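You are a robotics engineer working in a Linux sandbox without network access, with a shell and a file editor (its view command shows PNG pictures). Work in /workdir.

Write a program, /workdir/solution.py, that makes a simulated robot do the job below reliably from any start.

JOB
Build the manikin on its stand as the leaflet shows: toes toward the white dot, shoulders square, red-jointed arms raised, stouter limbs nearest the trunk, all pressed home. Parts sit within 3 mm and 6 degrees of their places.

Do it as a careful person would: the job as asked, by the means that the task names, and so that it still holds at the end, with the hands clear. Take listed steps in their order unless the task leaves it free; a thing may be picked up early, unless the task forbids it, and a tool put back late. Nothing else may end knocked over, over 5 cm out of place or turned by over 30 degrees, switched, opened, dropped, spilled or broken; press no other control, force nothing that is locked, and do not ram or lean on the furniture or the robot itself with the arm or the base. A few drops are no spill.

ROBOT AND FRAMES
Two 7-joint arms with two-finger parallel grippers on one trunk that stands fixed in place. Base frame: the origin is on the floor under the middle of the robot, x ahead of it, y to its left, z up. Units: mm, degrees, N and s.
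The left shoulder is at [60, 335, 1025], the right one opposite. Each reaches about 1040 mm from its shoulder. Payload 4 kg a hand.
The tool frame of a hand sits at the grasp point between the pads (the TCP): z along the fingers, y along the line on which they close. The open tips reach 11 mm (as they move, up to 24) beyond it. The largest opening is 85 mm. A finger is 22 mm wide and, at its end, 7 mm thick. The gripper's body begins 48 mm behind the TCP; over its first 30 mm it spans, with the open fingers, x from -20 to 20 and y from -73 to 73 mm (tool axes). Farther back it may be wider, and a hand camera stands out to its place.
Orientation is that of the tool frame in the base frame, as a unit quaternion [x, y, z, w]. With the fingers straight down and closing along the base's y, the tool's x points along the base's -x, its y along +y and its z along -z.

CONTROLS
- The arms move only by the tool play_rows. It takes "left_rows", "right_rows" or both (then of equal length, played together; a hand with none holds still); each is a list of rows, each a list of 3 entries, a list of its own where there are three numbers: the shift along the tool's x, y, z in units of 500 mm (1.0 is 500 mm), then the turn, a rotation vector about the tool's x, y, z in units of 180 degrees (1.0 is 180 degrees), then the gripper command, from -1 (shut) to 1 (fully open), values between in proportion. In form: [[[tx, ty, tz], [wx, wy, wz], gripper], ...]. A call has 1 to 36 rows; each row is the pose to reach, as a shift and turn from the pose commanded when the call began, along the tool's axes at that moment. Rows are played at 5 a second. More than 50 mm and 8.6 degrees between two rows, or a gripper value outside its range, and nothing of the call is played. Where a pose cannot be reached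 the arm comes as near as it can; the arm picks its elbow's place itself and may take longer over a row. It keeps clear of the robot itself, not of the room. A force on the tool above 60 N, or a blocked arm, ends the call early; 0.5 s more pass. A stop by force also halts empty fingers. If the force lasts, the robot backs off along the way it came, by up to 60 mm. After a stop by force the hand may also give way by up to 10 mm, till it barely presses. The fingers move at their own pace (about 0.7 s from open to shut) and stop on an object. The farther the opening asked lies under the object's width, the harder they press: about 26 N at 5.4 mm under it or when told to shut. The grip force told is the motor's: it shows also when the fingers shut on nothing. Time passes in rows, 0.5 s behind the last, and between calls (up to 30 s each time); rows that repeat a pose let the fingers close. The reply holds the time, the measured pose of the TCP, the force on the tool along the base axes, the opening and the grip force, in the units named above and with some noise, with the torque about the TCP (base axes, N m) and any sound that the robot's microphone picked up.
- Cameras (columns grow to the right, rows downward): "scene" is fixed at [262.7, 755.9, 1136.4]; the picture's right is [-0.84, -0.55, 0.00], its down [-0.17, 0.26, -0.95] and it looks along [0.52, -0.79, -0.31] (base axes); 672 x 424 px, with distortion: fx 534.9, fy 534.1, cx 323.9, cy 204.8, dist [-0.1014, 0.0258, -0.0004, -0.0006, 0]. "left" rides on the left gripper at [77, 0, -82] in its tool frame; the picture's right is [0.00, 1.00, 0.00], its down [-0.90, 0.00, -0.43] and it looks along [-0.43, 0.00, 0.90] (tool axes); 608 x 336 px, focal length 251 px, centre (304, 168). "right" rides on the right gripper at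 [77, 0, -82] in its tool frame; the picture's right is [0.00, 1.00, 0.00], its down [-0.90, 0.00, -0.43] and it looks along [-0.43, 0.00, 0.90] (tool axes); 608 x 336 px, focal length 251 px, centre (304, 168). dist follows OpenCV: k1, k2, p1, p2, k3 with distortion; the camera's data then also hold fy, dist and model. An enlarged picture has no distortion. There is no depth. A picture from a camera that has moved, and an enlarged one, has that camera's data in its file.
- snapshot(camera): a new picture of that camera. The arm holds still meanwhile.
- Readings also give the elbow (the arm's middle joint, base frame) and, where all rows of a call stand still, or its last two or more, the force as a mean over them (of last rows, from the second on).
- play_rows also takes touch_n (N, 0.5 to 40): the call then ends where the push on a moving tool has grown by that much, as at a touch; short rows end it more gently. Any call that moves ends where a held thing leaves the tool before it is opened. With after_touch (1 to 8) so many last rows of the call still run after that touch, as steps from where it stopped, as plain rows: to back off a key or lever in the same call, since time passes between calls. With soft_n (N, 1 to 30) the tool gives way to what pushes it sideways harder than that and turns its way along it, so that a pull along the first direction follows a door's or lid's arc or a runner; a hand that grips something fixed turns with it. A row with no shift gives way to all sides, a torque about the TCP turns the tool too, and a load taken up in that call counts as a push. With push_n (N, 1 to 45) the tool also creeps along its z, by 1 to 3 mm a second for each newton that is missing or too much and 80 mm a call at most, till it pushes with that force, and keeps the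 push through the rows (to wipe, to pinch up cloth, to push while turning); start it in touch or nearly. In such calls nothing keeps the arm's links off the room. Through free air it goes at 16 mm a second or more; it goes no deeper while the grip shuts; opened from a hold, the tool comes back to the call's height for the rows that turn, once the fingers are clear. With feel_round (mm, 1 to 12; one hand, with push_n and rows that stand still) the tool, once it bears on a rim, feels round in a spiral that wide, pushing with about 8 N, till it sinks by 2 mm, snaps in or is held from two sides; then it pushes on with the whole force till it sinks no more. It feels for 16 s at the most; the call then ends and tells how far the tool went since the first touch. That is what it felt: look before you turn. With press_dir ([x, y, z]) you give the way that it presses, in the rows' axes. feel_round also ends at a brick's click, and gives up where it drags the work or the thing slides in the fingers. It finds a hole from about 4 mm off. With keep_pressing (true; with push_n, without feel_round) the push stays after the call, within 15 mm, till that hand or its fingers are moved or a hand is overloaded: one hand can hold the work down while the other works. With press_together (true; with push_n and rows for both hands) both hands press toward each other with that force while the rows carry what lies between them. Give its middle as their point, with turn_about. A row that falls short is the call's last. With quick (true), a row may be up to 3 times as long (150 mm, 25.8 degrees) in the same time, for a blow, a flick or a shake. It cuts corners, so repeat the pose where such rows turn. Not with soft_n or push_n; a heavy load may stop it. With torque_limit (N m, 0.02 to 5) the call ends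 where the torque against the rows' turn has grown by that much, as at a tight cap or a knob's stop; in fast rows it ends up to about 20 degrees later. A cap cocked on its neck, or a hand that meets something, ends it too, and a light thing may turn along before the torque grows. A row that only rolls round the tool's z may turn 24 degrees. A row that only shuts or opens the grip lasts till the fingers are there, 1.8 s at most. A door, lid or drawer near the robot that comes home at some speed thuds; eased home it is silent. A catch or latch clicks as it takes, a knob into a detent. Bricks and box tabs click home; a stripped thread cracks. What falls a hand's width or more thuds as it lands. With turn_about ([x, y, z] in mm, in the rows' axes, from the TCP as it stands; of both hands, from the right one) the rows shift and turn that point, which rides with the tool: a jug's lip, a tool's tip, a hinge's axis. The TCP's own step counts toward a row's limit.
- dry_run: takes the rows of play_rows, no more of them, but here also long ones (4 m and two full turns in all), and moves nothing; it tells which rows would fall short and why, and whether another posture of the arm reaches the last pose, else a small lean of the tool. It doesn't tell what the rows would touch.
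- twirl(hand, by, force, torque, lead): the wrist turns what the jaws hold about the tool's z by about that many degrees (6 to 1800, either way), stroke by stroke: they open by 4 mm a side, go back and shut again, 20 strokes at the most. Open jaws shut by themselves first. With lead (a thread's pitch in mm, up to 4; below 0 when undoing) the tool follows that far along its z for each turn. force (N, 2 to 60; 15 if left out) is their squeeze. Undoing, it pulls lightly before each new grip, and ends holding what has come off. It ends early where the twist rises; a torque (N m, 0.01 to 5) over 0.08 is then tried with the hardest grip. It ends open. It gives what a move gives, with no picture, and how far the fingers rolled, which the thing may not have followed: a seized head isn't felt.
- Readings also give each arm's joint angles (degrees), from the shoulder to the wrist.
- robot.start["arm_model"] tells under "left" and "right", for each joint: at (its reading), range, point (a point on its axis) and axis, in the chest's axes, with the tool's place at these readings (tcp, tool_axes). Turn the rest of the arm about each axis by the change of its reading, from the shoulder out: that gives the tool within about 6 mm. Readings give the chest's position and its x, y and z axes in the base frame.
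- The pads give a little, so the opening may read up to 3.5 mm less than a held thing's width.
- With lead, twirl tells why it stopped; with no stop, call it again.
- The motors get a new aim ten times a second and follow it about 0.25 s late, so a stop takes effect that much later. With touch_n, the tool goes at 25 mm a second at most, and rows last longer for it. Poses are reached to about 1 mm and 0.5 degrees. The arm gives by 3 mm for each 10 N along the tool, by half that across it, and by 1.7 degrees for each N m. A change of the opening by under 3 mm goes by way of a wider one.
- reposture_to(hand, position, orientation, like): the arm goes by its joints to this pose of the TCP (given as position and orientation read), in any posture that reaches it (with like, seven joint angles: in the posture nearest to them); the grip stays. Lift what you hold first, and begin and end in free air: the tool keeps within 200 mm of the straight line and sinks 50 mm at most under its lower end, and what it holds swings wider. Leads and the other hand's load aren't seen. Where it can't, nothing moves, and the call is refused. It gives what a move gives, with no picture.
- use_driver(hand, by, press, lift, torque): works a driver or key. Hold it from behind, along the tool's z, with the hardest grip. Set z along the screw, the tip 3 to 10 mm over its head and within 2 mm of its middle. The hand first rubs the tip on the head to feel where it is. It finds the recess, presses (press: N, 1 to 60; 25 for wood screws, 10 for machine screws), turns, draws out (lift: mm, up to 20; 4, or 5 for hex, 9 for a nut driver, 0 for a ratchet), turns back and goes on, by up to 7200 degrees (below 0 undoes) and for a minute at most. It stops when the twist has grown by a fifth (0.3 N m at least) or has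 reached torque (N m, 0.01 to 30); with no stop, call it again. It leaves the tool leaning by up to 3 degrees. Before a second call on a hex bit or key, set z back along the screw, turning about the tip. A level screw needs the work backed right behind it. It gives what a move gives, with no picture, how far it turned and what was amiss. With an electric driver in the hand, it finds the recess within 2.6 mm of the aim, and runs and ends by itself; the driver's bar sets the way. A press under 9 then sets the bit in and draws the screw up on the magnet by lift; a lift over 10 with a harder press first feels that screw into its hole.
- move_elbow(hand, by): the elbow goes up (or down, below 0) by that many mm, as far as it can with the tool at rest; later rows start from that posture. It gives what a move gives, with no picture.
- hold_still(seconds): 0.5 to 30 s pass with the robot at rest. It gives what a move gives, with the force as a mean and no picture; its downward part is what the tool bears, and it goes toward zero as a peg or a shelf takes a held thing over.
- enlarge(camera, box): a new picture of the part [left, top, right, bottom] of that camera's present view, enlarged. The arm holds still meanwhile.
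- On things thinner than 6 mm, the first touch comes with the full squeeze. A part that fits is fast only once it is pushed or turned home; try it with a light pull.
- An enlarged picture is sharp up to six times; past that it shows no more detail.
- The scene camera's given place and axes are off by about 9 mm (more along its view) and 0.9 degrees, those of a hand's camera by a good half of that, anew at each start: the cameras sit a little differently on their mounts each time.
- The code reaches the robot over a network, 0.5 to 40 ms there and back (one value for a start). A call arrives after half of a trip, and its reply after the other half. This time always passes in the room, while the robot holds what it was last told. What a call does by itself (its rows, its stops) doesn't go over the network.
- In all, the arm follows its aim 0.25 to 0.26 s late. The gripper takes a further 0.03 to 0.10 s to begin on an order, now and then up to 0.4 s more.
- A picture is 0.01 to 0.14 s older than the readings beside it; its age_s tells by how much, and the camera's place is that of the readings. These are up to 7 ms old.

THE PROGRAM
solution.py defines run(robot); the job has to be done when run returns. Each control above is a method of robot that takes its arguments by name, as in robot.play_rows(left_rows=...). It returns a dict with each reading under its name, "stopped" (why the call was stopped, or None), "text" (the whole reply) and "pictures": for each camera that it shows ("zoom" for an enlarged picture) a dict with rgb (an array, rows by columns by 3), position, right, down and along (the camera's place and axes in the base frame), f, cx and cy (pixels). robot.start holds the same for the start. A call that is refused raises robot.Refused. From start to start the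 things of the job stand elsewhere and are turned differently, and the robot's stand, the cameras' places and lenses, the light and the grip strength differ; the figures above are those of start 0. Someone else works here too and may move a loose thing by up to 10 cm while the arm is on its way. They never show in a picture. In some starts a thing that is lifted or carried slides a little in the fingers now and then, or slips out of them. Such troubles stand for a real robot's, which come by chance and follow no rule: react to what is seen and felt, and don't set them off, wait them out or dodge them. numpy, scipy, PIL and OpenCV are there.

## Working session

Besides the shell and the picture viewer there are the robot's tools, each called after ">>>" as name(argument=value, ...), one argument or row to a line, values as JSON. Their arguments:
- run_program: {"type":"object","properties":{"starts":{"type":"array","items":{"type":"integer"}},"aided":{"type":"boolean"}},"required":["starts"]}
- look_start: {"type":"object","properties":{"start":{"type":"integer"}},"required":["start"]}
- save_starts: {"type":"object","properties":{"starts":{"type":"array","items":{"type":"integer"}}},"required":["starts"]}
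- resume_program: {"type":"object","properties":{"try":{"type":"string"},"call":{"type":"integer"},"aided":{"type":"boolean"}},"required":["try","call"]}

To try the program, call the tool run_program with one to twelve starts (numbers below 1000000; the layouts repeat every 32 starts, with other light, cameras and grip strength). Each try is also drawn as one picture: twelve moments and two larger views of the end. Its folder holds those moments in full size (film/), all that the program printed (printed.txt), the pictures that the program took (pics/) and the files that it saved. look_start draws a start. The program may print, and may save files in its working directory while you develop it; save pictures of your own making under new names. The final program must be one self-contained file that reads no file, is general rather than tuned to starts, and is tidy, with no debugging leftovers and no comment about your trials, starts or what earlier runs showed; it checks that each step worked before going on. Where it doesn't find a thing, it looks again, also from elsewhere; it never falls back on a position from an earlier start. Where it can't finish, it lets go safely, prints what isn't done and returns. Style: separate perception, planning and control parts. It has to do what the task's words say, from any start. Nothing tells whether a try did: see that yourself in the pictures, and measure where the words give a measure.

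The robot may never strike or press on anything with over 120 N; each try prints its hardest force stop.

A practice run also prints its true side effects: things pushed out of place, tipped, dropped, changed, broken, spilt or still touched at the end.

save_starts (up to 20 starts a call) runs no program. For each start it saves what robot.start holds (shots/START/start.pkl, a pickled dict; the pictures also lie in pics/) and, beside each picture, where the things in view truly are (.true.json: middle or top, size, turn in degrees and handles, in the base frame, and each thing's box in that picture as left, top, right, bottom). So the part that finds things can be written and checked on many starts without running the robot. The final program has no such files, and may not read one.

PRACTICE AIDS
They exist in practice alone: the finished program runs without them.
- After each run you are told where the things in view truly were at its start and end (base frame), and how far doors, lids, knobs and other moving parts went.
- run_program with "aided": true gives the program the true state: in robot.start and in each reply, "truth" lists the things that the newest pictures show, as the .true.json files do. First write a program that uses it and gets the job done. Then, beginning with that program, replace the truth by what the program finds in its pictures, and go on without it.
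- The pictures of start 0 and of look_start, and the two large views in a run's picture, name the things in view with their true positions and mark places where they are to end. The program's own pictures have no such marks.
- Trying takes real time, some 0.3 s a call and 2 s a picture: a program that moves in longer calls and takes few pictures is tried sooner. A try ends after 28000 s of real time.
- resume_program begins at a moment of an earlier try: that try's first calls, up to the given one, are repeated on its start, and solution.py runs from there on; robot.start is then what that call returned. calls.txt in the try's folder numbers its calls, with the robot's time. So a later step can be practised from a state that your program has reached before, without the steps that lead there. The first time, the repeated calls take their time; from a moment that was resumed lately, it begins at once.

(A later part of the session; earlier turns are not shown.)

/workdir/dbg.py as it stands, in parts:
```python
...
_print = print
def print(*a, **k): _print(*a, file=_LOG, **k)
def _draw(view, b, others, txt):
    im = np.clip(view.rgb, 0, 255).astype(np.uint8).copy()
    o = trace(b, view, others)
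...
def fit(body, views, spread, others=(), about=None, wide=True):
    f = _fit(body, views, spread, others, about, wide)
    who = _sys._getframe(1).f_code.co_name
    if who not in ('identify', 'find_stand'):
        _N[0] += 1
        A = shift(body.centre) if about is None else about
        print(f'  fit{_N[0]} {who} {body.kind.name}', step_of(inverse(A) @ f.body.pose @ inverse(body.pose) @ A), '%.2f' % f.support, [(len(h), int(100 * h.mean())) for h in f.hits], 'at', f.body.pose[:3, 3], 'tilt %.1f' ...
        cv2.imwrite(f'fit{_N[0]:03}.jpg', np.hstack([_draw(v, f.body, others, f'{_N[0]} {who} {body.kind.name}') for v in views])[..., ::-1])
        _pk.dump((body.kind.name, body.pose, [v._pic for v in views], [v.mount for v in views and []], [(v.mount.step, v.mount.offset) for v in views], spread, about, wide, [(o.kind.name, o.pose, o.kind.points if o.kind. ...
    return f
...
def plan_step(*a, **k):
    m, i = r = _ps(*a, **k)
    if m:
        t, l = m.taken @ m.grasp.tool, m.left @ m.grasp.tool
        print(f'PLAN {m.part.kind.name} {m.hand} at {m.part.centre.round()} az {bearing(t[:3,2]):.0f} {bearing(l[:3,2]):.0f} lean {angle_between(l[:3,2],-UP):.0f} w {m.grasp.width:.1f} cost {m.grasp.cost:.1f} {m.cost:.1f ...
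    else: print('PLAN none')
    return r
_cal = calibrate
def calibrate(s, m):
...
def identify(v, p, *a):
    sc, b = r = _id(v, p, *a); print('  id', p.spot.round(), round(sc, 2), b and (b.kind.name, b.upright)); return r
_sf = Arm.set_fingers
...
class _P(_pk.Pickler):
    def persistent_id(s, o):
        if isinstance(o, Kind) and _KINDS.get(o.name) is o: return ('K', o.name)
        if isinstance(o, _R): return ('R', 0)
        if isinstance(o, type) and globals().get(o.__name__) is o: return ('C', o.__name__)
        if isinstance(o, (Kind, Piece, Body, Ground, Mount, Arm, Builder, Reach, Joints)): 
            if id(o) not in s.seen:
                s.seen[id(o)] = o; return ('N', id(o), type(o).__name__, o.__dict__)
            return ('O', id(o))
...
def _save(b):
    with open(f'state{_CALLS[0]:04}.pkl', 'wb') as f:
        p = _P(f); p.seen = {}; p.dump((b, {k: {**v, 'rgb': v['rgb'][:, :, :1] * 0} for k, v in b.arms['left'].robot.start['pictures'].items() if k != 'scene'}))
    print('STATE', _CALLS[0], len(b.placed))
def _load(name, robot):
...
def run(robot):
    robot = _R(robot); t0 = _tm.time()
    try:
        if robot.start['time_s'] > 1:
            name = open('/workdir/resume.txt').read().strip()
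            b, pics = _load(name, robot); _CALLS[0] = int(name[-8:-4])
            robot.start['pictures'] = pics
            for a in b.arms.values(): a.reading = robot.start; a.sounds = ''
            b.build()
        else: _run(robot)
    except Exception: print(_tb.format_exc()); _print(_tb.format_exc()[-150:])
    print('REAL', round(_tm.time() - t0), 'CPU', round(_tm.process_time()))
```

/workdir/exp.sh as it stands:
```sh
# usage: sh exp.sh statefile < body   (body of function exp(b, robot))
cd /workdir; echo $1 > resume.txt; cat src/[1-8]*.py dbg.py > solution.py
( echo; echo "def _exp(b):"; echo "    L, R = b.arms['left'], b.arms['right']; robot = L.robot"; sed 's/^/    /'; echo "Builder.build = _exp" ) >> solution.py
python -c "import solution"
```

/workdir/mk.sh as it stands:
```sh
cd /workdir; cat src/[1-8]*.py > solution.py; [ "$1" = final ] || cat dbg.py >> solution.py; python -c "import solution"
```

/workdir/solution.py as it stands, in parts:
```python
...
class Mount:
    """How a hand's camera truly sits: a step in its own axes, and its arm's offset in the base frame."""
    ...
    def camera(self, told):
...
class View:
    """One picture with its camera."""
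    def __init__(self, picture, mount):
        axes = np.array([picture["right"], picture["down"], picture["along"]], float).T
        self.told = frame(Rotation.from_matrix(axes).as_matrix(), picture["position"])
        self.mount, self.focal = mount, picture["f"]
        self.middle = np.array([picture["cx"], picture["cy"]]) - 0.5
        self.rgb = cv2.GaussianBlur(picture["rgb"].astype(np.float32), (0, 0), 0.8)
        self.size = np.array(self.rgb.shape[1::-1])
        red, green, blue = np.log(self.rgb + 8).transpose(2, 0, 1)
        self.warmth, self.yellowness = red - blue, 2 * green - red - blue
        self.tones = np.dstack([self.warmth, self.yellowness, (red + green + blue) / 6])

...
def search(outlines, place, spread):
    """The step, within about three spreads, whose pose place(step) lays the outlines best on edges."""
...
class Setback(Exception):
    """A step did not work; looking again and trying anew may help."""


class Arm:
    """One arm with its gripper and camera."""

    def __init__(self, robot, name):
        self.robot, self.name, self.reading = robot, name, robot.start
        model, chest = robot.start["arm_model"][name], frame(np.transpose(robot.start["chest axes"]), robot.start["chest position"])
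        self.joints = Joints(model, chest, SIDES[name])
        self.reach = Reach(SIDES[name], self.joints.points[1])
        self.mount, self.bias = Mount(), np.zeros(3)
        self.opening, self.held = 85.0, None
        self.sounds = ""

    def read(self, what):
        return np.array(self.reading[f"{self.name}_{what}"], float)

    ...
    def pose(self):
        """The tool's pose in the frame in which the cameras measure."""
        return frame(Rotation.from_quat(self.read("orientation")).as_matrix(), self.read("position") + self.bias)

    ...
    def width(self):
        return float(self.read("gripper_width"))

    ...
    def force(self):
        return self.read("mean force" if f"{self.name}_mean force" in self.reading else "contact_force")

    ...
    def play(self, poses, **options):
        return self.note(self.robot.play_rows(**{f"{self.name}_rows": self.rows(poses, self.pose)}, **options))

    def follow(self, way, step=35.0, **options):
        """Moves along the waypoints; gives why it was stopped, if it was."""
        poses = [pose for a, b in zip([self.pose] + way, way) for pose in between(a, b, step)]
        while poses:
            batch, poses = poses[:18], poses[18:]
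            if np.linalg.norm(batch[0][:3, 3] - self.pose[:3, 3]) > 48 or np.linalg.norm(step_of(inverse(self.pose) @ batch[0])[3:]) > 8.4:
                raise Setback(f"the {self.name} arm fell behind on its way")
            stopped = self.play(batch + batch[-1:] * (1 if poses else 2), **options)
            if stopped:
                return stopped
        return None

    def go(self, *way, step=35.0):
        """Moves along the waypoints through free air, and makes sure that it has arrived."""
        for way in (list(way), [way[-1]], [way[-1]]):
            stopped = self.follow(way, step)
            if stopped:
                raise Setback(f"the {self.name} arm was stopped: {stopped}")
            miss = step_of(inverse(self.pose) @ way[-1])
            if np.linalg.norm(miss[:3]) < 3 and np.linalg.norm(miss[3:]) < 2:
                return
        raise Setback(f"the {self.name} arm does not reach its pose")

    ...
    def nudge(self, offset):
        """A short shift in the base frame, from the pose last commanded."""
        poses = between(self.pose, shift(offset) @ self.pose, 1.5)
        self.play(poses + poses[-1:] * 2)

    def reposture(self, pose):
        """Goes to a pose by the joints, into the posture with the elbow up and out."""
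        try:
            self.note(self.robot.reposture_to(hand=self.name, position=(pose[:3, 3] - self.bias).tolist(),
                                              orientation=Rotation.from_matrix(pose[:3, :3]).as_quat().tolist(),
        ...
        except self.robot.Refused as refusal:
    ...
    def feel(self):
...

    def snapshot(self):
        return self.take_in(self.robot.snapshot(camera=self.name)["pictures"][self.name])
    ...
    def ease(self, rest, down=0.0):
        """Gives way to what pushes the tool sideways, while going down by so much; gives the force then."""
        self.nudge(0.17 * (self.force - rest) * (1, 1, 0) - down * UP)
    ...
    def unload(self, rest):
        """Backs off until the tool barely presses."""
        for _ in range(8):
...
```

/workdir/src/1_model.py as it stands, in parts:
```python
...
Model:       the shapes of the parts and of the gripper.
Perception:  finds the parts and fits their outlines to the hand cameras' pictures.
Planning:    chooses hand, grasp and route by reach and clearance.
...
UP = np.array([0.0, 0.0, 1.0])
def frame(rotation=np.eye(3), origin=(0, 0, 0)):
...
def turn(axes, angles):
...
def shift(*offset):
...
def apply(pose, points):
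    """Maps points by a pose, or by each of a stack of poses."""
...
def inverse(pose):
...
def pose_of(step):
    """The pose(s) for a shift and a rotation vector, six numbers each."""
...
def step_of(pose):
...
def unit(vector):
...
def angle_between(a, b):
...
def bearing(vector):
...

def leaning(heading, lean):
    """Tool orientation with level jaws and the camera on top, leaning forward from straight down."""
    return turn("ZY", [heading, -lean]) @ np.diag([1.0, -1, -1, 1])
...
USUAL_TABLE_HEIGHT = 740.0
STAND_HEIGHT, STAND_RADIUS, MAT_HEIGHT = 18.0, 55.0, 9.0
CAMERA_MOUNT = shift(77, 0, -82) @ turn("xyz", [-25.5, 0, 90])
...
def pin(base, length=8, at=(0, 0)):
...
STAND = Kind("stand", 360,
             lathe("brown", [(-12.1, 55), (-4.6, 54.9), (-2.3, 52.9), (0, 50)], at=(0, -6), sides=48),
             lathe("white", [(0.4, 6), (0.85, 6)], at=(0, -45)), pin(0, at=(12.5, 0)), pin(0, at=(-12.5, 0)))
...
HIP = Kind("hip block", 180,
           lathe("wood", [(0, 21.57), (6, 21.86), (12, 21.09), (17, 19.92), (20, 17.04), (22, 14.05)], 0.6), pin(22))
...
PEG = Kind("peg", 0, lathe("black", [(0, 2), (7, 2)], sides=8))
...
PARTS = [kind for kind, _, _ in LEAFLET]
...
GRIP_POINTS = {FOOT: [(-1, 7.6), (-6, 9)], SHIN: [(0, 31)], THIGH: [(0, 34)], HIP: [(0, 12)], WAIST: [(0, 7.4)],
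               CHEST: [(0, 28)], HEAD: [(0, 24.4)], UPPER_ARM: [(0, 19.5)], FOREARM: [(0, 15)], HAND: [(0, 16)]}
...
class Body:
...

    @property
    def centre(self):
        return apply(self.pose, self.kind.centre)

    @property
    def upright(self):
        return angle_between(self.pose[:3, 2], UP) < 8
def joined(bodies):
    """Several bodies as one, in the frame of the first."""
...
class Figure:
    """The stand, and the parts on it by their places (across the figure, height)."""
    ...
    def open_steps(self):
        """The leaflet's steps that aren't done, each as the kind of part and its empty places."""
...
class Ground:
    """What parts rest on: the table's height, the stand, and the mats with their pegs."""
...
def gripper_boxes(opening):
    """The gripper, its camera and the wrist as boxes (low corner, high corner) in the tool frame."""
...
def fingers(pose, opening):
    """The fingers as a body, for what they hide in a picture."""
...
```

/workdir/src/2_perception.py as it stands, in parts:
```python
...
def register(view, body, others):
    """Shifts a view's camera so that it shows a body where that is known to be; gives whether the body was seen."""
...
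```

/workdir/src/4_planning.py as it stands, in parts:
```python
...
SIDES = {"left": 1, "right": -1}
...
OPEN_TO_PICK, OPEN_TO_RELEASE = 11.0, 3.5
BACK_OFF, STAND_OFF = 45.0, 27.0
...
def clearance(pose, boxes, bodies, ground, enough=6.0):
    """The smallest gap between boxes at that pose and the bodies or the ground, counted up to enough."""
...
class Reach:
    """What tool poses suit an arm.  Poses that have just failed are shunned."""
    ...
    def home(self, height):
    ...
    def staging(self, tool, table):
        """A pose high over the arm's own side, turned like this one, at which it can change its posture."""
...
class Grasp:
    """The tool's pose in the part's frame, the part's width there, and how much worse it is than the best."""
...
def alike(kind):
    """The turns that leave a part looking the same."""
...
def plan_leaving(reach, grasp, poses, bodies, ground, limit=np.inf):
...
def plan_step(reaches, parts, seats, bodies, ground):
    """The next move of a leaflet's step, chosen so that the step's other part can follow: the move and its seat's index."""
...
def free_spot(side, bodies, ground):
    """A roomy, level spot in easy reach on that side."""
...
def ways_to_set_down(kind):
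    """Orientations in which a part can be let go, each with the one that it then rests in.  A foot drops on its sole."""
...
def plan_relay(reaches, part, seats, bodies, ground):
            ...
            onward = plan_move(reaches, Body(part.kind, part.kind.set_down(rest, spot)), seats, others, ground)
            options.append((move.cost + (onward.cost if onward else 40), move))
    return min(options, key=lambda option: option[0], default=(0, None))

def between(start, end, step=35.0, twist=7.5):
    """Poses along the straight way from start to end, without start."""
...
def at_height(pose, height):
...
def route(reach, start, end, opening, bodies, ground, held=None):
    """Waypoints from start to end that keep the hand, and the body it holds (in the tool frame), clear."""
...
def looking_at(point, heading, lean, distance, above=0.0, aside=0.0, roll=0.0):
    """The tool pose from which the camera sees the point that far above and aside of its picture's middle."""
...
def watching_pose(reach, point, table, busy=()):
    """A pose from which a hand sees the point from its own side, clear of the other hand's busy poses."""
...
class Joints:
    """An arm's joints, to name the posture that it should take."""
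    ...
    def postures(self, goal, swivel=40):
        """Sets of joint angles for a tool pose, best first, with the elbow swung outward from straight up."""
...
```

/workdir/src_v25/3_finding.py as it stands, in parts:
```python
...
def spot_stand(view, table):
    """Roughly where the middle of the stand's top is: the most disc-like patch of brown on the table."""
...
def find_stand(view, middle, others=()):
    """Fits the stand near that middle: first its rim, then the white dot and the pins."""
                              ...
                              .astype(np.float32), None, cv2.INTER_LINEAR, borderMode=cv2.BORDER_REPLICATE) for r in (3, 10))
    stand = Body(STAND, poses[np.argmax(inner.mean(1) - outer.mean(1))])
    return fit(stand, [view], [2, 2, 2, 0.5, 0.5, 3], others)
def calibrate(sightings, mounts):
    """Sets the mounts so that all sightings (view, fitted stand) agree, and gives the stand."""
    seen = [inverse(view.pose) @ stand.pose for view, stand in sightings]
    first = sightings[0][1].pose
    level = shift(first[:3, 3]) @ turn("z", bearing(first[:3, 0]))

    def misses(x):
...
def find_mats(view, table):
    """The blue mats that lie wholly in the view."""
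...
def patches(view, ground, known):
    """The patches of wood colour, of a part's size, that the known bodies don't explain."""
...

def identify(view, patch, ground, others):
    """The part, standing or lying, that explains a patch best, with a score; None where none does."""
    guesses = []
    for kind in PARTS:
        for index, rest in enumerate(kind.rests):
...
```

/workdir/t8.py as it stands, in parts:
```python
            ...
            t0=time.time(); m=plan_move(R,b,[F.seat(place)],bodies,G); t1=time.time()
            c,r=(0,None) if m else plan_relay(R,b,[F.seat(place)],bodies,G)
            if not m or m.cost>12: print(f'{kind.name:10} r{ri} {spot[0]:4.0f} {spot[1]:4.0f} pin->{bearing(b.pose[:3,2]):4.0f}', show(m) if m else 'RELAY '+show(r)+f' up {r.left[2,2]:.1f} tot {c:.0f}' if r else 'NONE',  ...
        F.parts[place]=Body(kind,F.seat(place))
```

```bash
cd /workdir && python - <<'E'
def sub(path, a, b, n=1):
    s = open(path).read(); assert a in s, (path, a); open(path, 'w').write(s.replace(a, b, n))
p='src/4_planning.py'
sub(p, "(onward.cost if onward else 40), move))\n    return min(options, key=lambda option: option[0], default=(0, None))", "(onward.cost if onward else 40 + 10 * rest[0, 2]), move))\n    return min(options, key=lambda option: option[0], default=(0, None))[1]")
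sub('t8.py', "c,r=(0,None) if m", "r=None if m"); sub('t8.py', " tot {c:.0f}", "")
p='src/3_finding.py'
sub(p, '''def identify(view, patch, ground, others):
    """The part, standing or lying, that explains a patch best, with a score; None where none does."""
    guesses = []
    for kind in PARTS:''', '''def identify(view, patch, kinds, ground, others):
    """The part of these kinds, standing or lying, that explains a patch best, with a score; None where none does."""
    guesses = []
    for kind in kinds:''')
sub(p, '''    stand = Body(STAND, poses[np.argmax(inner.mean(1) - outer.mean(1))])''', '''    stand = Body(STAND, poses[np.argmax(inner.mean(1) - outer.mean(1))])''')
sub(p, '''    first = sightings[0][1].pose
    level = shift(first[:3, 3]) @ turn("z", bearing(first[:3, 0]))
''', '''    level = levelled(sightings[0][1].pose)
''')
sub('src/1_model.py', '''def leaning(heading, lean):''', '''def levelled(pose):
    return shift(pose[:3, 3]) @ turn("z", bearing(pose[:3, 0]))


def leaning(heading, lean):''')
sub('src/1_model.py', '''    @property
    def upright(self):''', '''    @property
    def points(self):
        return apply(self.pose, self.kind.points)

    @property
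    def upright(self):''')
E
cat > src/5_control.py <<'E'
# ========================================================================= control

class Setback(Exception):
    """A step did not work; looking again and trying anew may help."""


class Arm:
    """One arm with its gripper and camera."""

    def __init__(self, robot, name):
        self.robot, self.name, self.reading = robot, name, robot.start
        chest = frame(np.transpose(robot.start["chest axes"]), robot.start["chest position"])
        self.joints = Joints(robot.start["arm_model"][name], chest, SIDES[name])
        self.reach = Reach(SIDES[name], self.joints.points[1])
        self.mount, self.bias = Mount(), np.zeros(3)
        self.opening, self.held, self.snapped = 85.0, None, False

    # ----- readings

    def call(self, control, **arguments):
        try:
            return getattr(self.robot, control)(**arguments)
        except self.robot.Refused as refusal:
            raise Setback(f"the {self.name} arm refused: {refusal}")

    def note(self, reading):
        """Takes in the reply to a move, and gives why that was stopped, if it was."""
        self.reading = reading
        self.snapped |= bool(re.search("^heard.*snap", reading["text"], re.MULTILINE))
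        if self.held and (self.width < 3 or "left the tool" in (reading["stopped"] or "")):
            lost, self.held = self.held, None
            raise Setback(f"the {lost.kind.name} slipped out of the fingers")
        return reading["stopped"]

    def read(self, what):
        return np.array(self.reading[f"{self.name}_{what}"], float)

    @property
    def pose(self):
        """The tool's pose in the frame in which the cameras measure."""
        return frame(Rotation.from_quat(self.read("orientation")).as_matrix(), self.read("position") + self.bias)

    @property
    def width(self):
        return float(self.read("gripper_width"))

    @property
    def force(self):
        return self.read("mean force" if f"{self.name}_mean force" in self.reading else "contact_force")

    @property
    def load(self):
        """The held part where it is now."""
        return Body(self.held.kind, self.pose @ self.held.pose)

    # ----- moves

    def rows(self, poses):
        steps = [step_of(inverse(self.pose) @ pose) for pose in poses]
        command = float(np.clip(self.opening / 42.5 - 1, -1, 1))
        return {f"{self.name}_rows": [[(step[:3] / 500).tolist(), (step[3:] / 180).tolist(), command] for step in steps]}

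    def play(self, poses, **options):
        return self.note(self.call("play_rows", **self.rows(poses), **options))

    def can_follow(self, way):
        verdict = self.call("dry_run", **self.rows(way))["text"]
        return all(float(mm) < 3 and float(degrees) < 2 for mm, degrees in re.findall(r"short by ([\d.]+) mm and ([\d.]+)", verdict))

    def follow(self, way, step=35.0, **options):
        """Moves along the waypoints; gives why it was stopped, if it was."""
        poses = [pose for a, b in zip([self.pose] + way, way) for pose in between(a, b, step, 7)]
        while poses:
            batch, poses = poses[:18], poses[18:]
            stopped = self.play(batch + batch[-1:] * (1 if poses else 2), **options)
            if stopped:
                return stopped
        return None

    def go(self, *way, step=35.0):
        """Moves along the waypoints through free air, and makes sure that it has arrived."""
        for way in (list(way), [way[-1]], [way[-1]]):
            stopped = self.follow(way, step)
            if stopped:
                raise Setback(f"the {self.name} arm was {stopped}")
            miss = step_of(inverse(self.pose) @ way[-1])
            if np.linalg.norm(miss[:3]) < 3 and np.linalg.norm(miss[3:]) < 2:
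                return
        raise Setback(f"the {self.name} arm does not reach its pose")

    def nudge(self, offset):
        """A short shift in the base frame, from the pose last commanded."""
        poses = between(self.pose, shift(offset) @ self.pose, 1.5)
        self.play(poses + poses[-1:] * 2)

    def settle(self, pose, within):
        """Nudges the tool till it is that near the pose along each of its axes: the joints move by small jumps."""
        for _ in range(5):
            if np.linalg.norm(step_of(inverse(pose) @ self.pose)[:3] / within) < 1:
                return
            self.nudge(0.6 * (pose[:3, 3] - self.pose[:3, 3]))

    def reposture(self, pose, like):
        """Goes to a pose by the joints, into the posture nearest to those angles."""
        self.note(self.call("reposture_to", hand=self.name, position=(pose[:3, 3] - self.bias).tolist(),
                            orientation=Rotation.from_matrix(pose[:3, :3]).as_quat().tolist(), like=like.tolist()))

    def set_fingers(self, opening):
        self.opening = float(np.clip(opening, 0, 85))
        self.play([self.pose] * 3)

    def grip(self, kind, grasp):
        self.set_fingers(0)
        if abs(self.width - grasp.width + 1) > 3.5:
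            self.set_fingers(grasp.width + OPEN_TO_PICK)
            raise Setback(f"the fingers missed the {kind.name}")
        self.held = Body(kind, inverse(grasp.tool))

    def let_go(self):
        self.held = None
        self.set_fingers(self.width + OPEN_TO_RELEASE)

    def withdraw(self):
        self.go(*[self.pose @ shift(0, 0, -distance) for distance in (3, 8, 16, 30, 60)])

    def ease(self, rest, down):
        """Gives way to what pushes the tool sideways, while going down by so much; gives the force then."""
        self.nudge(0.17 * (self.force - rest) * (1, 1, 0) - down * UP)
        return self.force - rest

    def unload(self, rest):
        """Backs off until the tool barely presses."""
        for _ in range(8):
            force = self.force - rest
            if force[2] < 2.5 and np.linalg.norm(force[:2]) < 1.5:
                return
            self.ease(rest, -np.clip(0.7 * (force[2] - 1.5), 0, 5))

    # ----- pictures

    def take_in(self, picture):
        view = View(picture, self.mount)
        self.bias = view.tool[:3, 3] - self.read("position")
        return view

    def snapshot(self):
        return self.take_in(self.call("snapshot", camera=self.name)["pictures"][self.name])

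    def zoom(self, points, margin=12.0):
        """An enlarged picture of those of the points that are in view, with a margin in mm; None if there are none."""
        whole = self.robot.start["pictures"][self.name]
        size = np.array(whole["rgb"].shape[1::-1])
        seen = apply(inverse(self.pose @ CAMERA_MOUNT @ pose_of(self.mount.step)), np.atleast_2d(points))
        seen = seen[seen[:, 2] > 30]
        pixels = np.array([whole["cx"], whole["cy"]]) + whole["f"] * seen[:, :2] / seen[:, 2:]
        pixels = pixels[((pixels > 0) & (pixels < size)).all(1)]
        if not len(pixels):
            return None
        share = np.clip(((np.ptp(pixels, axis=0) + 2 * margin * whole["f"] / seen[:, 2].mean()) / size).max(), 1 / 6, 1)
        corner = np.clip((pixels.min(0) + pixels.max(0) - share * size) / 2, 0, size * (1 - share))
        box = np.r_[corner, corner + share * size].round().astype(int).tolist()
        return self.take_in(self.call("enlarge", camera=self.name, box=box)["pictures"]["zoom"])


class Insertion:
    """Puts the held part on its pin by feel.  seat is the tool's pose with the part home."""

    def __init__(self, arm, seat):
        self.arm, self.seat, self.rest, self.home = arm, seat, arm.force, False
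        self.pin_length, self.snaps = (15, False) if arm.held.kind is HIP else (8, True)

    @property
    def offset(self):
        return self.arm.pose[:3, 3] - self.seat[:3, 3]

    @property
    def on_pin(self):
        return self.home or self.offset[2] < self.pin_length - 2

    def press(self):
        """Presses down, giving way sideways, till the part is home or goes no farther; gives whether it is on the pin."""
        arm = self.arm
        for _ in range(14):
            if self.offset[2] > 3 and (arm.force - self.rest)[2] < 1:
                arm.follow([shift((-0.5 - self.offset[2]) * UP) @ arm.pose], step=1.5, touch_n=4)
            down = self.offset[2] < 1.5 and arm.snapped
            push = arm.ease(self.rest, 0.0 if down else np.clip(0.4 * (arm.force - self.rest)[2], 1.5, 3))[2]
            self.home = arm.snapped if self.snaps else self.offset[2] < 1.5 and push > 6
            print("   ", self.offset, (arm.force - self.rest).round(1), arm.width, arm.snapped)
            if self.home and self.offset[2] < 1.5 or push > (10 if self.on_pin else 5):
                break
            if self.offset[2] < -5:
                raise Setback(f"the {arm.held.kind.name} meets no pin")
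        on_pin = self.on_pin
        arm.unload(self.rest)
        return on_pin

    def find_pin(self):
        """Lowers the part; while it lands on its rim, hops to where the pin most likely is.  Gives whether it went on."""
        aims = np.mgrid[-3:3.1:0.25, -3:3.1:0.25].reshape(2, -1).T
        chance = (1 + (aims ** 2).sum(1) / 2) ** -3

        def catches(offsets):
            return 1 / (1 + (np.linalg.norm(offsets, axis=-1) / 1.1) ** 4)

        height = self.pin_length + 1.7
        for _ in range(4):
            above = shift(aims[np.argmax(catches(aims[:, None] - aims) @ chance)], height) @ self.seat
            self.arm.go(at_height(self.arm.pose, above[2, 3]), above, step=3)
            self.arm.settle(above, (0.6, 0.45, 0.6))
            print("  above", above[:3, 3] - self.seat[:3, 3], self.offset)
            if self.press():
                return True
            chance *= 1 - 0.9 * catches(aims - self.offset[:2])
            height = max(height, self.offset[2] + 2)
        return False


E
cat > src/6_job.py <<'E'
# ============================================================================= job

# For the left hand: heading, lean, distance, the stand's angles above and aside in the picture, and roll.
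CALIBRATION_VIEWS = [(-26, 40, 290, 0, 0, 0), (-20, 62, 260, 0, 0, 0), (-50, 45, 220, -5, 0, 0), (-26, 45, 230, 0, 0, 45),
                     (-26, 45, 230, 0, 0, -45), (10, 36, 200, -5, 0, 0), (-25, 50, 300, 13, 34, 0)]
# For the left hand, where it looks over the table from: x, y, height above the table, heading and lean.
LOOKOUTS = [(540, 300, 160, -10, 52), (590, 170, 170, -25, 48), (730, 250, 180, -45, 50), (600, 420, 190, 5, 45)]
PATIENCE = 6


class Workplace:
    """The arms, and what they have seen of the things on the table."""

    def __init__(self, robot):
        self.arms = {name: Arm(robot, name) for name in SIDES}
        self.figure, self.ground, self.loose = None, None, []

    @property
    def bodies(self):
        return self.figure.bodies + self.loose

    @property
    def hands(self):
        arms = self.arms.values()
        return [fingers(arm.pose, arm.width) for arm in arms] + [arm.load for arm in arms if arm.held]

    def other(self, arm):
        return next(other for other in self.arms.values() if other is not arm)

    def look(self, points, margin=12.0):
        return [view for view in (arm.zoom(points, margin) for arm in self.arms.values()) if view]

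    def travel(self, arm, pose, *onward):
        """Takes a clear way to the pose, in a posture in which the arm can go on through the onward poses."""
        def way_to(goal):
            return route(arm.reach, arm.pose, goal, arm.width if arm.held else arm.opening, self.bodies, self.ground, arm.held)

        way = way_to(pose)
        if not arm.can_follow(way + list(onward)):
            retreat = way_to(arm.reach.staging(arm.pose, self.ground.table))
            arm.follow(retreat if arm.can_follow(retreat) else way_to(at_height(arm.pose, self.ground.table + 200)))
            for like in arm.joints.postures([pose, *onward][-1]):
                arm.reposture(arm.reach.staging(pose, self.ground.table), like)
                way = way_to(pose)
                if arm.can_follow(way + list(onward)):
                    break
            else:
                raise Setback(f"the {arm.name} arm finds no posture for its way")
        arm.go(*way)

    def lookout(self, arm, index, table):
        x, y, height, heading, lean = LOOKOUTS[index]
        return shift(x, y * arm.reach.side, table + height) @ leaning(heading * arm.reach.side, lean)

    def sight_stand(self, arm, table):
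        """Looks at the stand from all round; gives the views in which it was found, each with the stand as seen."""
        side, sightings = arm.reach.side, []
        spots = (spot_stand(looking.snapshot(), table) for looking in (arm, self.other(arm)))
        middle = next((spot for spot in spots if spot is not None), None)
        for heading, lean, distance, above, aside, roll in CALIBRATION_VIEWS if middle is not None else ():
            pose = looking_at(middle, heading * side, lean, distance, above, aside * side, roll)
            if arm.can_follow([pose]):
                arm.go(pose)
                view = arm.zoom(middle + STAND_RADIUS * np.array([[1, 0, 0], [-1, 0, 0], [0, 1, 0], [0, -1, 0]]), 22)
                found = find_stand(view, middle, self.hands)
                if not found.good:
                    break
                sightings.append((view, found.body))
        arm.go(self.lookout(arm, 0, table))
        return sightings

    def set_up(self):
        """Measures the cameras' mounts and the table's height on the stand."""
        for arm in self.arms.values():
            pose = self.lookout(arm, 0, USUAL_TABLE_HEIGHT)
            arm.reposture(pose, arm.joints.postures(pose)[0])
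        sightings = [self.sight_stand(arm, USUAL_TABLE_HEIGHT) for arm in self.arms.values()]
        if min(map(len, sightings)) < 5:
            raise Setback("the stand was not seen from all round")
        mounts = [arm.mount for arm in self.arms.values()]
        stand, misfit = calibrate(sightings[0] + sightings[1], mounts)
        if misfit > 1.5:
            for arm in self.arms.values():
                arm.mount = Mount()
            raise Setback("the views of the stand disagree")
        self.figure, self.ground = Figure(stand), Ground(stand.pose[2, 3] - STAND_HEIGHT, stand)

    def find_figure(self):
        """Finds the stand, with what is built on it, where it was or anywhere else; gives whether it did."""
        whole = joined(self.figure.bodies)
        guesses = [whole.pose]
        for arm in self.arms.values():
            middle = spot_stand(arm.snapshot(), self.ground.table)
            view = None if middle is None else arm.zoom(middle, 80)
            if view:
                pose = levelled(find_stand(view, middle, self.hands).body.pose)
                pose[2, 3] = whole.pose[2, 3]
                if all(abs(step_of(inverse(guess) @ pose)).max() > 3 for guess in guesses):
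                    guesses.append(pose)
        bodies = [Body(whole.kind, pose) for pose in guesses]
        found = max((fit(body, self.look(body.points), [2, 2, 0, 0, 0, 2], self.hands) for body in bodies), key=lambda found: found.support)
        if found.good:
            self.figure.move(levelled(found.body.pose) @ inverse(whole.pose))
        return found.good

    def wanted(self):
        """How many parts of each kind the figure lacks that are neither seen nor held; below zero where there are too many."""
        wanted = Counter({kind: len(places) for kind, places in self.figure.open_steps()})
        wanted.subtract(body.kind for body in self.loose + [arm.held for arm in self.arms.values() if arm.held])
        return wanted

    def scan(self, arm, kinds):
        """Adds the mats, and the parts of these kinds, that the arm sees from where it is."""
        hands, wide = self.hands, arm.snapshot()
        for mat in find_mats(wide, self.ground.table):
            self.ground.mats = [known for known in self.ground.mats if np.linalg.norm(mat.centre - known.centre) > 150] + [mat]
        spots = [patch.spot for patch in patches(wide, self.ground, self.bodies + hands)
                 if 555 < patch.spot[0] < 900 and -90 < patch.spot[1] * arm.reach.side < 580]
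        while spots:
            first = min(spots, key=lambda spot: abs(spot[1]))
            group = [spot for spot in spots if abs(spot[0] - first[0]) < 50 and abs(spot[1] - first[1]) < 130]
            spots = [spot for spot in spots if not any(spot is member for member in group)]
            view = arm.zoom(group, 42)
            for patch in patches(view, self.ground, self.bodies + hands) if view else ():
                if patch.whole and min(np.linalg.norm(patch.spot - spot) for spot in group) < 20:
                    score, body = identify(view, patch, kinds, self.ground, self.bodies + hands)
                    if score > 1.5:
                        self.loose.append(body)

    def survey(self):
        """Looks at everything anew, from as many places as it takes to find the figure and all the parts that it lacks."""
        found = False
        for index in range(len(LOOKOUTS)):
            for arm in self.arms.values():
                self.travel(arm, self.lookout(arm, index, self.ground.table))
            if not found:
                found, self.loose = self.find_figure(), []
            for arm in self.arms.values() if found else ():
                self.scan(arm, list(+self.wanted()) if index else PARTS)
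            if found and not +self.wanted():
                break
        if not found:
            raise Setback("the stand is not to be seen")
        if not self.ground.pegs:
            self.ground.pegs = [Body(PEG, body.pose) for body in self.loose if body.upright]

    def watch(self, arm, point, busy=()):
        arm.opening = 20
        self.travel(arm, watching_pose(arm.reach, point, self.ground.table, busy))


class Builder:
    """Builds the figure part by part."""

    def __init__(self, robot):
        self.work = Workplace(robot)
        self.faults = {}

    def see_loose(self, arm, part):
        """Measures a loose part's pose anew."""
        work, kind = self.work, part.kind
        view = arm.zoom(part.points)
        spread = [2, 2, 0.1, 0, 0, 3 * (kind.period > 0)] if part.upright else [2, 2, 0.5, 3, 3, 5]
        others = [body for body in work.bodies if body is not part] + work.hands
        found = fit(part, [view] if view else [], spread, others)
        if not found.good:
            raise Setback(f"the {kind.name} is not where it was")
        part.pose = found.body.pose

    def pick(self, arm, move):
        part, grasp = move.part, move.grasp
        part.pose, arm.opening = move.taken, grasp.width + OPEN_TO_PICK
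        for distance in (110, BACK_OFF):
            self.work.travel(arm, part.pose @ grasp.tool @ shift(0, 0, -distance), part.pose @ grasp.tool)
            self.see_loose(arm, part)
        tool = part.pose @ grasp.tool
        arm.go(*[tool @ shift(0, 0, -distance) for distance in (35, 20, 5, 0)])
        arm.settle(tool, (1, 0.4, 1))
        arm.grip(part.kind, grasp)
        self.work.loose.remove(part)
        arm.go(shift(25 * UP) @ arm.pose, step=10)

    def see_bearers(self, view, place):
        """Measures where the figure stands, by what is to bear the part."""
        figure = self.work.figure
        bearers = figure.bearers(place)
        whole, others = joined(bearers), [body for body in figure.bodies if body not in bearers] + self.work.hands
        found = fit(whole, [view] if view else [], [0.8, 0.8, 0.1, 0, 0, 0], others, wide=figure.stand not in bearers)
        if not found.good:
            raise Setback("the figure is not where it was")
        figure.move(shift((found.body.centre - whole.centre) * (1, 1, 0)))

    def see_held(self, arm, views):
        """Measures how the part lies in the fingers; it may have slid far."""
        load = arm.load
        jaws, spin = arm.pose[:3, 1], load.kind.period > 0
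        ahead = unit(np.cross(jaws, load.pose[:3, 2]))
        about = frame(np.column_stack([ahead, jaws, np.cross(ahead, jaws)]), apply(load.pose, (0, *GRIP_POINTS[load.kind][0])))
        others = self.work.figure.bodies + self.work.hands[:2]
        found = None
        for spread in ([1, 0.5, 1, 3, 1, 1.5 * spin], [2.5, 0.7, 2.5, 4, 5, 3 * spin], [5, 1, 5, 4, 14, 8 * spin]):
            looser = fit(load, views, spread, others, about)
            if found is None or looser.support > found.support + 0.06:
                found = looser
            if found.support > 0.87:
                break
        if not found.good:
            raise Setback(f"the {load.kind.name} is not seen in the fingers")
        arm.held = Body(load.kind, inverse(arm.pose) @ found.body.pose)

    def aim(self, arm, place):
        """Measures the pin and the held part against each other, with the arm's own camera and the other one's."""
        figure, watcher = self.work.figure, self.work.other(arm)
        seat, bearers = figure.seat(place)[:3, 3], figure.bearers(place)
        points = np.vstack([arm.load.points, seat - 25 * UP, seat + 10 * UP])
        own, aside = arm.zoom(points), watcher.zoom(points)
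        self.see_bearers(own, place)
        others = [body for body in figure.bodies if body not in bearers] + self.work.hands
        self.see_held(arm, [own, aside] if aside and register(aside, joined(bearers), others) else [own])

    def mount(self, arm, place, goal):
        """Brings the held part to its place, where its pose is to be about goal, and presses it home."""
        work, kind = self.work, arm.held.kind
        figure, grasp = work.figure, Grasp(inverse(arm.held.pose), arm.width, 0)
        spin = frame((inverse(figure.seat(place)) @ goal)[:3, :3])
        lift = (21 if kind is HIP else 14) * UP

        def at_seat():
            return figure.seat(place) @ spin @ inverse(arm.held.pose)

        back = -unit(at_seat()[:3, 2] * (1, 1, 0))
        work.travel(arm, shift(lift + 110 * back + 30 * UP) @ at_seat(), at_seat())
        self.see_bearers(work.other(arm).zoom([goal[:3, 3] - 25 * UP, goal[:3, 3] + 10 * UP], 25), place)
        arm.snapped = False
        for _ in range(3):
            work.travel(arm, shift(lift + STAND_OFF * back) @ at_seat())
            self.aim(arm, place)
            if clearance(at_seat(), gripper_boxes(arm.width), figure.bodies, work.ground) < -0.5:
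                raise Setback(f"the {kind.name} has slid too far in the fingers")
            arm.go(shift(lift) @ at_seat(), step=15)
            insertion = Insertion(arm, at_seat())
            if insertion.find_pin():
                break
            arm.go(shift(lift) @ at_seat(), step=5)
        else:
            raise Setback(f"the {kind.name} does not find its pin")

        part = figure.parts[place] = Body(kind, figure.seat(place) @ spin)
        self.faults[place] = f"the {kind.name} is not pressed home"
        arm.let_go()
        for _ in range(3):
            if insertion.home or arm.snapped:
                del self.faults[place]
                break
            # A part that is askew in the fingers binds.  Let go, it rights itself on the pin.
            tool = part.pose @ grasp.tool
            arm.go(at_height(tool, min(arm.pose[2, 3], tool[2, 3] + 1.5)), step=2)
            arm.grip(kind, grasp)
            insertion = Insertion(arm, tool)
            insertion.press()
            arm.let_go()
        arm.withdraw()
        self.check(place)

    def check(self, place):
        """Makes sure that a part sits at its place, and notes how it is turned."""
        part = self.work.figure.parts[place]
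        others = [body for body in self.work.figure.bodies if body is not part] + self.work.hands
        found = fit(part, self.work.look(part.points), [0.7, 0.7, 1.5, 0.3, 0.3, 2 * (part.kind.period > 0)], others)
        miss = step_of(inverse(part.pose) @ found.body.pose)
        print("  DEV", part.kind.name, miss)
        if not found.good or np.linalg.norm(miss[:3]) > 3:
            raise Setback(f"the {part.kind.name} is not seen at its place")
        if part.kind is not HIP:
            part.pose = part.pose @ turn("z", miss[5])

    def set_down(self, arm, pose):
        """Lowers the held part till it touches, at about that pose, and lets go."""
        tool = pose @ inverse(arm.held.pose)
        self.work.travel(arm, shift(30 * UP) @ tool, tool)
        arm.go(shift(10 * UP) @ tool, step=10)
        rest = arm.force
        arm.follow([shift(-10 * UP) @ tool], step=1.5, touch_n=1.5)
        arm.unload(rest)
        arm.let_go()
        arm.set_fingers(arm.opening + 4)
        arm.withdraw()

    def put_away(self, arm):
        """Sets the held part down on free ground: upright if that can be done."""
        work, kind = self.work, arm.held.kind
        grasp, spot = Grasp(inverse(arm.held.pose), arm.width, 0), free_spot(arm.reach.side, work.bodies, work.ground)
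        poses = (plan_leaving(arm.reach, grasp, kind.set_down(held, spot) @ alike(kind), work.bodies, work.ground)[1]
                 for held, _ in ways_to_set_down(kind))
        hanging = kind.set_down(leaning(0, 30) @ frame(arm.held.pose[:3, :3]), spot)
        self.set_down(arm, next((pose for pose in poses if pose is not None), hanging))

    def carry_on(self, arm, places):
        """Mounts the part that the arm still holds after a setback, or else puts it away."""
        work, kind = self.work, arm.held.kind
        grasp = Grasp(inverse(arm.held.pose), arm.width, 0)
        options = [(*plan_leaving(arm.reach, grasp, work.figure.seat(place) @ alike(kind), work.bodies, work.ground), place)
                   for place in places]
        _, goal, place = min(options, key=lambda option: option[0])
        if goal is None or len(arm.reach.shunned) > 2:
            self.put_away(arm)
            work.survey()
        else:
            self.prepare(arm, [goal @ grasp.tool], goal)
            self.mount(arm, place, goal)

    def prepare(self, arm, tools, goal):
        """Sends the other arm to watch the goal from where it is in the way of none of the tool's poses."""
        arm.reach.shunned += tools
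        busy = [tool @ shift(0, 0, -distance) for tool in tools for distance in (0, 110)]
        self.work.watch(self.work.other(arm), goal[:3, 3] + 15 * UP, busy)

    def add_part(self, kind, places):
        work = self.work
        for arm in work.arms.values():
            if arm.held:
                return self.carry_on(arm, places)
        parts = [body for body in work.loose if body.kind is kind]
        if not parts:
            raise Setback(f"no {kind.name} is to be seen")
        reaches, seats = {name: arm.reach for name, arm in work.arms.items()}, [work.figure.seat(place) for place in places]
        move, index = plan_step(reaches, parts, seats, work.bodies, work.ground)
        move = move or plan_relay(reaches, parts[0], seats, work.bodies, work.ground)
        if move is None:
            raise Setback(f"no {kind.name} can be taken")
        arm = work.arms[move.hand]
        self.prepare(arm, [move.taken @ move.grasp.tool, move.left @ move.grasp.tool], seats[index or 0])
        self.pick(arm, move)
        if index is None:
            self.set_down(arm, move.left)
            raise Setback(f"the {kind.name} was laid out for a better grasp")
        self.mount(arm, places[index], move.left)

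    def back_off(self):
        """Takes the hands out of the work after a setback."""
        for arm in self.work.arms.values():
            if arm.pose[0, 3] > 560:
                away = shift(20 * UP) @ arm.pose if arm.held else arm.pose @ shift(0, 0, -40)
                arm.follow([away], step=8)

    def build(self):
        work, setbacks, surveyed = self.work, 0, False
        while setbacks <= PATIENCE and (work.figure is None or work.figure.open_steps()):
            try:
                if work.figure is None:
                    work.set_up()
                elif setbacks and not surveyed:
                    self.back_off()
                if not surveyed:
                    work.survey()
                    surveyed = True
                count = len(work.figure.parts)
                self.add_part(*work.figure.open_steps()[0])
                if len(work.figure.parts) > count:
                    setbacks = 0
                    for arm in work.arms.values():
                        arm.reach.shunned = []
            except Setback as setback:
                print("SETBACK", setback)
                setbacks, surveyed = setbacks + 1, False
        self.finish()

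    def finish(self):
        work = self.work
        if work.figure is None:
            print("Not done: the stand was not found.")
            return
        self.back_off()
        for arm in work.arms.values():
            if arm.held:
                self.put_away(arm)
            work.travel(arm, arm.reach.home(work.ground.table + 260))
        faults = [f"the {kind.name} is not mounted" for kind, places in work.figure.open_steps() for _ in places]
        faults += self.faults.values()
        print("Not done: " + "; ".join(faults) + "." if faults else "The manikin is built.")


def run(robot):
    Builder(robot).build()
E
python - <<'E'
def sub(path, a, b, n=1):
    s = open(path).read(); assert a in s, (path, a); open(path, 'w').write(s.replace(a, b, n))
p='/workdir/dbg.py'
sub(p, "def print(*a, **k): _print(*a, file=_LOG, **k)", "def print(*a, **k):\n    _print(*a, file=_LOG, **k)\n    if str(a[0]).startswith(('SETBACK', 'Not done', 'The man')): _print(*a)")
sub(p, "        cv2.imwrite(f'fit", "        if views: cv2.imwrite(f'fit")
sub(p, "(Kind, Piece, Body, Ground, Mount, Arm, Builder, Reach, Joints)", "(Kind, Piece, Body, Ground, Mount, Arm, Builder, Reach, Joints, Workplace, Figure)")
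sub(p, "b.arms['left'].robot", "b.work.arms['left'].robot")
sub(p, "len(b.placed)", "len(b.work.figure.parts)")
sub(p, "for a in b.arms.values(): a.reading = robot.start; a.sounds = ''", "for a in b.work.arms.values(): a.reading = robot.start")
sub(p, "o.kind.points if o.kind.name == 'fingers' else None) for o in others]", "o.kind.points if o.kind.name == 'fingers' else None) for o in others]")
sub(p, "_cal = calibrate", '''_pr = plan_relay
def plan_relay(*a):
    m = _pr(*a)
    if m:
        t, l = m.taken @ m.grasp.tool, m.left @ m.grasp.tool
        print(f'RELAY {m.part.kind.name} {m.hand} at {m.part.centre.round()} to {m.left[:3,3].round()} az {bearing(t[:3,2]):.0f} {bearing(l[:3,2]):.0f} lean {angle_between(t[:3,2],-UP):.0f} {angle_between(l[:3,2],-UP):.0f} cost {m.cost:.1f}')
    return m
_rp = Arm.reposture
def _r2(s, pose, like):
    print('  reposture', s.name, s.read('joint angles').round(), like.round()); _rp(s, pose, like)
Arm.reposture = _r2
_cf = Arm.can_follow
def _c2(s, way):
    ok = _cf(s, way)
    if not ok: print('  cannot', s.name, s.read('joint angles').round(), len(way), s.robot.dry_run(**s.rows(way))['text'][:260])
    return ok
Arm.can_follow = _c2
_cal = calibrate''')
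sub(p, "lean {angle_between(l[:3,2],-UP):.0f} w", "lean {angle_between(t[:3,2],-UP):.0f} {angle_between(l[:3,2],-UP):.0f} w")
sub(p, "b and (b.kind.name, b.upright))", "b and (b.kind.name, bool(b.upright), b.centre.round()))")
E
sed -i "s/b.arms\['left'\], b.arms\['right'\]/b.work.arms['left'], b.work.arms['right']/" exp.sh
sh mk.sh && python -m pyflakes solution.py 2>/dev/null | head; grep -n "apply(body.pose, body.kind.points)\|wrist_of" solution.py
```

```text
(no output)
```

```bash
cd /workdir && python - <<'E'
def sub(path, a, b, n=1):
    s = open(path).read(); assert a in s, (path, a); open(path, 'w').write(s.replace(a, b, n))
def cut(path, a, b, new):
    s = open(path).read(); i = s.index(a); j = s.index(b, i); open(path, 'w').write(s[:i] + new + s[j:])
c='src/5_control.py'; j='src/6_job.py'
cut(c, "    def settle(", "    def reposture", '''    def settle(self, pose, within):
        """Nudges the tool, whose joints move by small jumps, till it is that near the pose: ahead, along the jaws and up."""
        axes = np.array([np.cross(pose[:3, 1], UP), pose[:3, 1], UP])
        for _ in range(5):
            miss = pose[:3, 3] - self.pose[:3, 3]
            if np.linalg.norm(axes @ miss / within) < 1:
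                return
            self.nudge(0.6 * miss)

''')
sub(c, "(0.6, 0.45, 0.6)", "(0.5, 0.5, 1.2)")
cut(j, "    def scan(", "        spots = [patch.spot", '''    def scan(self, arm, kinds):
        """Adds the parts of these kinds that the arm sees from where it is."""
        hands, wide = self.hands, arm.snapshot()
''')
sub(j, '''                found, self.loose = self.find_figure(), []
''', '''                found, self.loose = self.find_figure(), []
            if index == 0:
                mats = [mat for arm in self.arms.values() for mat in find_mats(arm.snapshot(), self.ground.table)
                        if mat.centre[1] * arm.reach.side > 0]
                self.ground.mats = mats if len(mats) >= len(self.ground.mats) else self.ground.mats
''')
sub(j, "        arm.opening = 20\n", "        arm.opening = 0 if arm.held else 20\n")
sub(j, "        self.faults = {}\n", "        self.unpressed, self.retried = set(), False\n")
sub(j, "        self.work.loose.remove(part)\n", "        self.work.loose.remove(part)\n        self.retried = False\n")
cut(j, "        part = figure.parts[place] = Body", "    def set_down(", '''        part = figure.parts[place] = Body(kind, figure.seat(place) @ spin)
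        self.unpressed.add(place)
        arm.let_go()
        for _ in range(2):
            if not (insertion.home or arm.snapped):
                # A part that is askew in the fingers binds.  Let go, it rights itself on the pin.
                tool = part.pose @ grasp.tool
                arm.go(shift(0.7 * UP) @ tool, step=2)
                arm.grip(kind, grasp)
                insertion = Insertion(arm, tool)
                insertion.press()
                arm.let_go()
        if insertion.home or arm.snapped:
            self.unpressed.remove(place)
        arm.withdraw()
        found = self.see_mounted(part, work.look(part.points))
        miss = step_of(inverse(part.pose) @ found.body.pose)
        print("  DEV", kind.name, miss)
        if not found.good or np.linalg.norm(miss[:3]) > 3:
            raise Setback(f"the {kind.name} is not seen at its place")
        if kind is not HIP:
            part.pose = part.pose @ turn("z", miss[5])

    def see_mounted(self, part, views):
        others = [body for body in self.work.figure.bodies if body is not part] + self.work.hands
        return fit(part, views, [0.8, 0.8, 1.2, 0.3, 0.3, 2 * (part.kind.period > 0)], others)

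    def inspect(self):
        """Looks the figure over, and strikes off the parts that are not at their places."""
        work, figure = self.work, self.work.figure
        for arm in work.arms.values():
            work.watch(arm, np.mean([part.centre for part in figure.parts.values()], 0) + 30 * UP)
        for kind in PARTS:
            parts = {place: part for place, part in figure.parts.items() if part.kind is kind}
            views = work.look(np.vstack([part.points for part in parts.values()])) if parts else []
            for place, part in parts.items():
                found = self.see_mounted(part, views)
                if not figure.bearers(place) or found.hits and found.support < 0.4:
                    del figure.parts[place]
                    self.unpressed.discard(place)

''')
sub(j, '''        arm.go(shift(10 * UP) @ tool, step=10)
        rest = arm.force
        arm.follow([shift(-10 * UP) @ tool], step=1.5, touch_n=1.5)
''', '''        rest = arm.force
        arm.follow([shift(-10 * UP) @ tool], step=2.5, touch_n=1.5)
''')
sub(j, '''        if goal is None or len(arm.reach.shunned) > 2:
            self.put_away(arm)
            work.survey()
        else:
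            self.prepare(arm, [goal @ grasp.tool], goal)
            self.mount(arm, place, goal)
''', '''        if goal is None or self.retried:
            self.put_away(arm)
            raise Setback(f"the {kind.name} was put down to be taken anew")
        self.retried = True
        self.prepare(arm, [goal @ grasp.tool], goal)
        self.mount(arm, place, goal)
''')
sub(j, '''                return self.carry_on(arm, places)''', '''                return self.carry_on(arm, places if arm.held.kind is kind else [])''')
sub(j, "        _, goal, place = min(options, key=lambda option: option[0])", "        _, goal, place = min(options, key=lambda option: option[0], default=(0, None, None))")
cut(j, "    def build(self):", "def run(robot)", '''    def take_stock(self):
        if self.work.figure is None:
            self.work.set_up()
        self.back_off()
        self.work.survey()
        if self.work.figure.parts:
            self.inspect()

    def build(self):
        """Adds part after part.  After a setback, and at the end, it looks at everything anew."""
        setbacks = 0
        for _ in range(5 * PATIENCE):
            try:
                self.take_stock()
                if not self.work.figure.open_steps():
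                    return
                while self.work.figure.open_steps():
                    self.add_part(*self.work.figure.open_steps()[0])
                    setbacks = 0
                    for arm in self.work.arms.values():
                        arm.reach.shunned = []
            except Setback as setback:
                print("SETBACK", setback)
                setbacks += 1
                if setbacks > PATIENCE:
                    return

    def finish(self):
        """Lets go of what is held, takes the hands clear, and tells what isn't done."""
        work = self.work
        if work.figure is None:
            print("Not done: the stand was not found.")
            return
        faults = [f"a {kind.name} is not mounted" for kind, places in work.figure.open_steps() for _ in places]
        faults += [f"a {work.figure.parts[place].kind.name} is not pressed home" for place in self.unpressed]
        for arm in work.arms.values():
            try:
                if arm.held:
                    self.put_away(arm)
                work.travel(arm, work.lookout(arm, 0, work.ground.table + 60))
            except Setback as setback:
                faults.append(str(setback))
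        print("Not done: " + "; ".join(faults) + "." if faults else "The manikin is built.")


''')
sub(j, "    Builder(robot).build()\n", "    builder = Builder(robot)\n    builder.build()\n    builder.finish()\n")
sub('dbg.py', "            b.build()\n", "            b.build(); b.finish()\n")
E
sed -i 's/Builder.build = _exp/Builder.build = _exp; Builder.finish = lambda s: 0/' exp.sh; sh mk.sh
```

```text
(no output)
```

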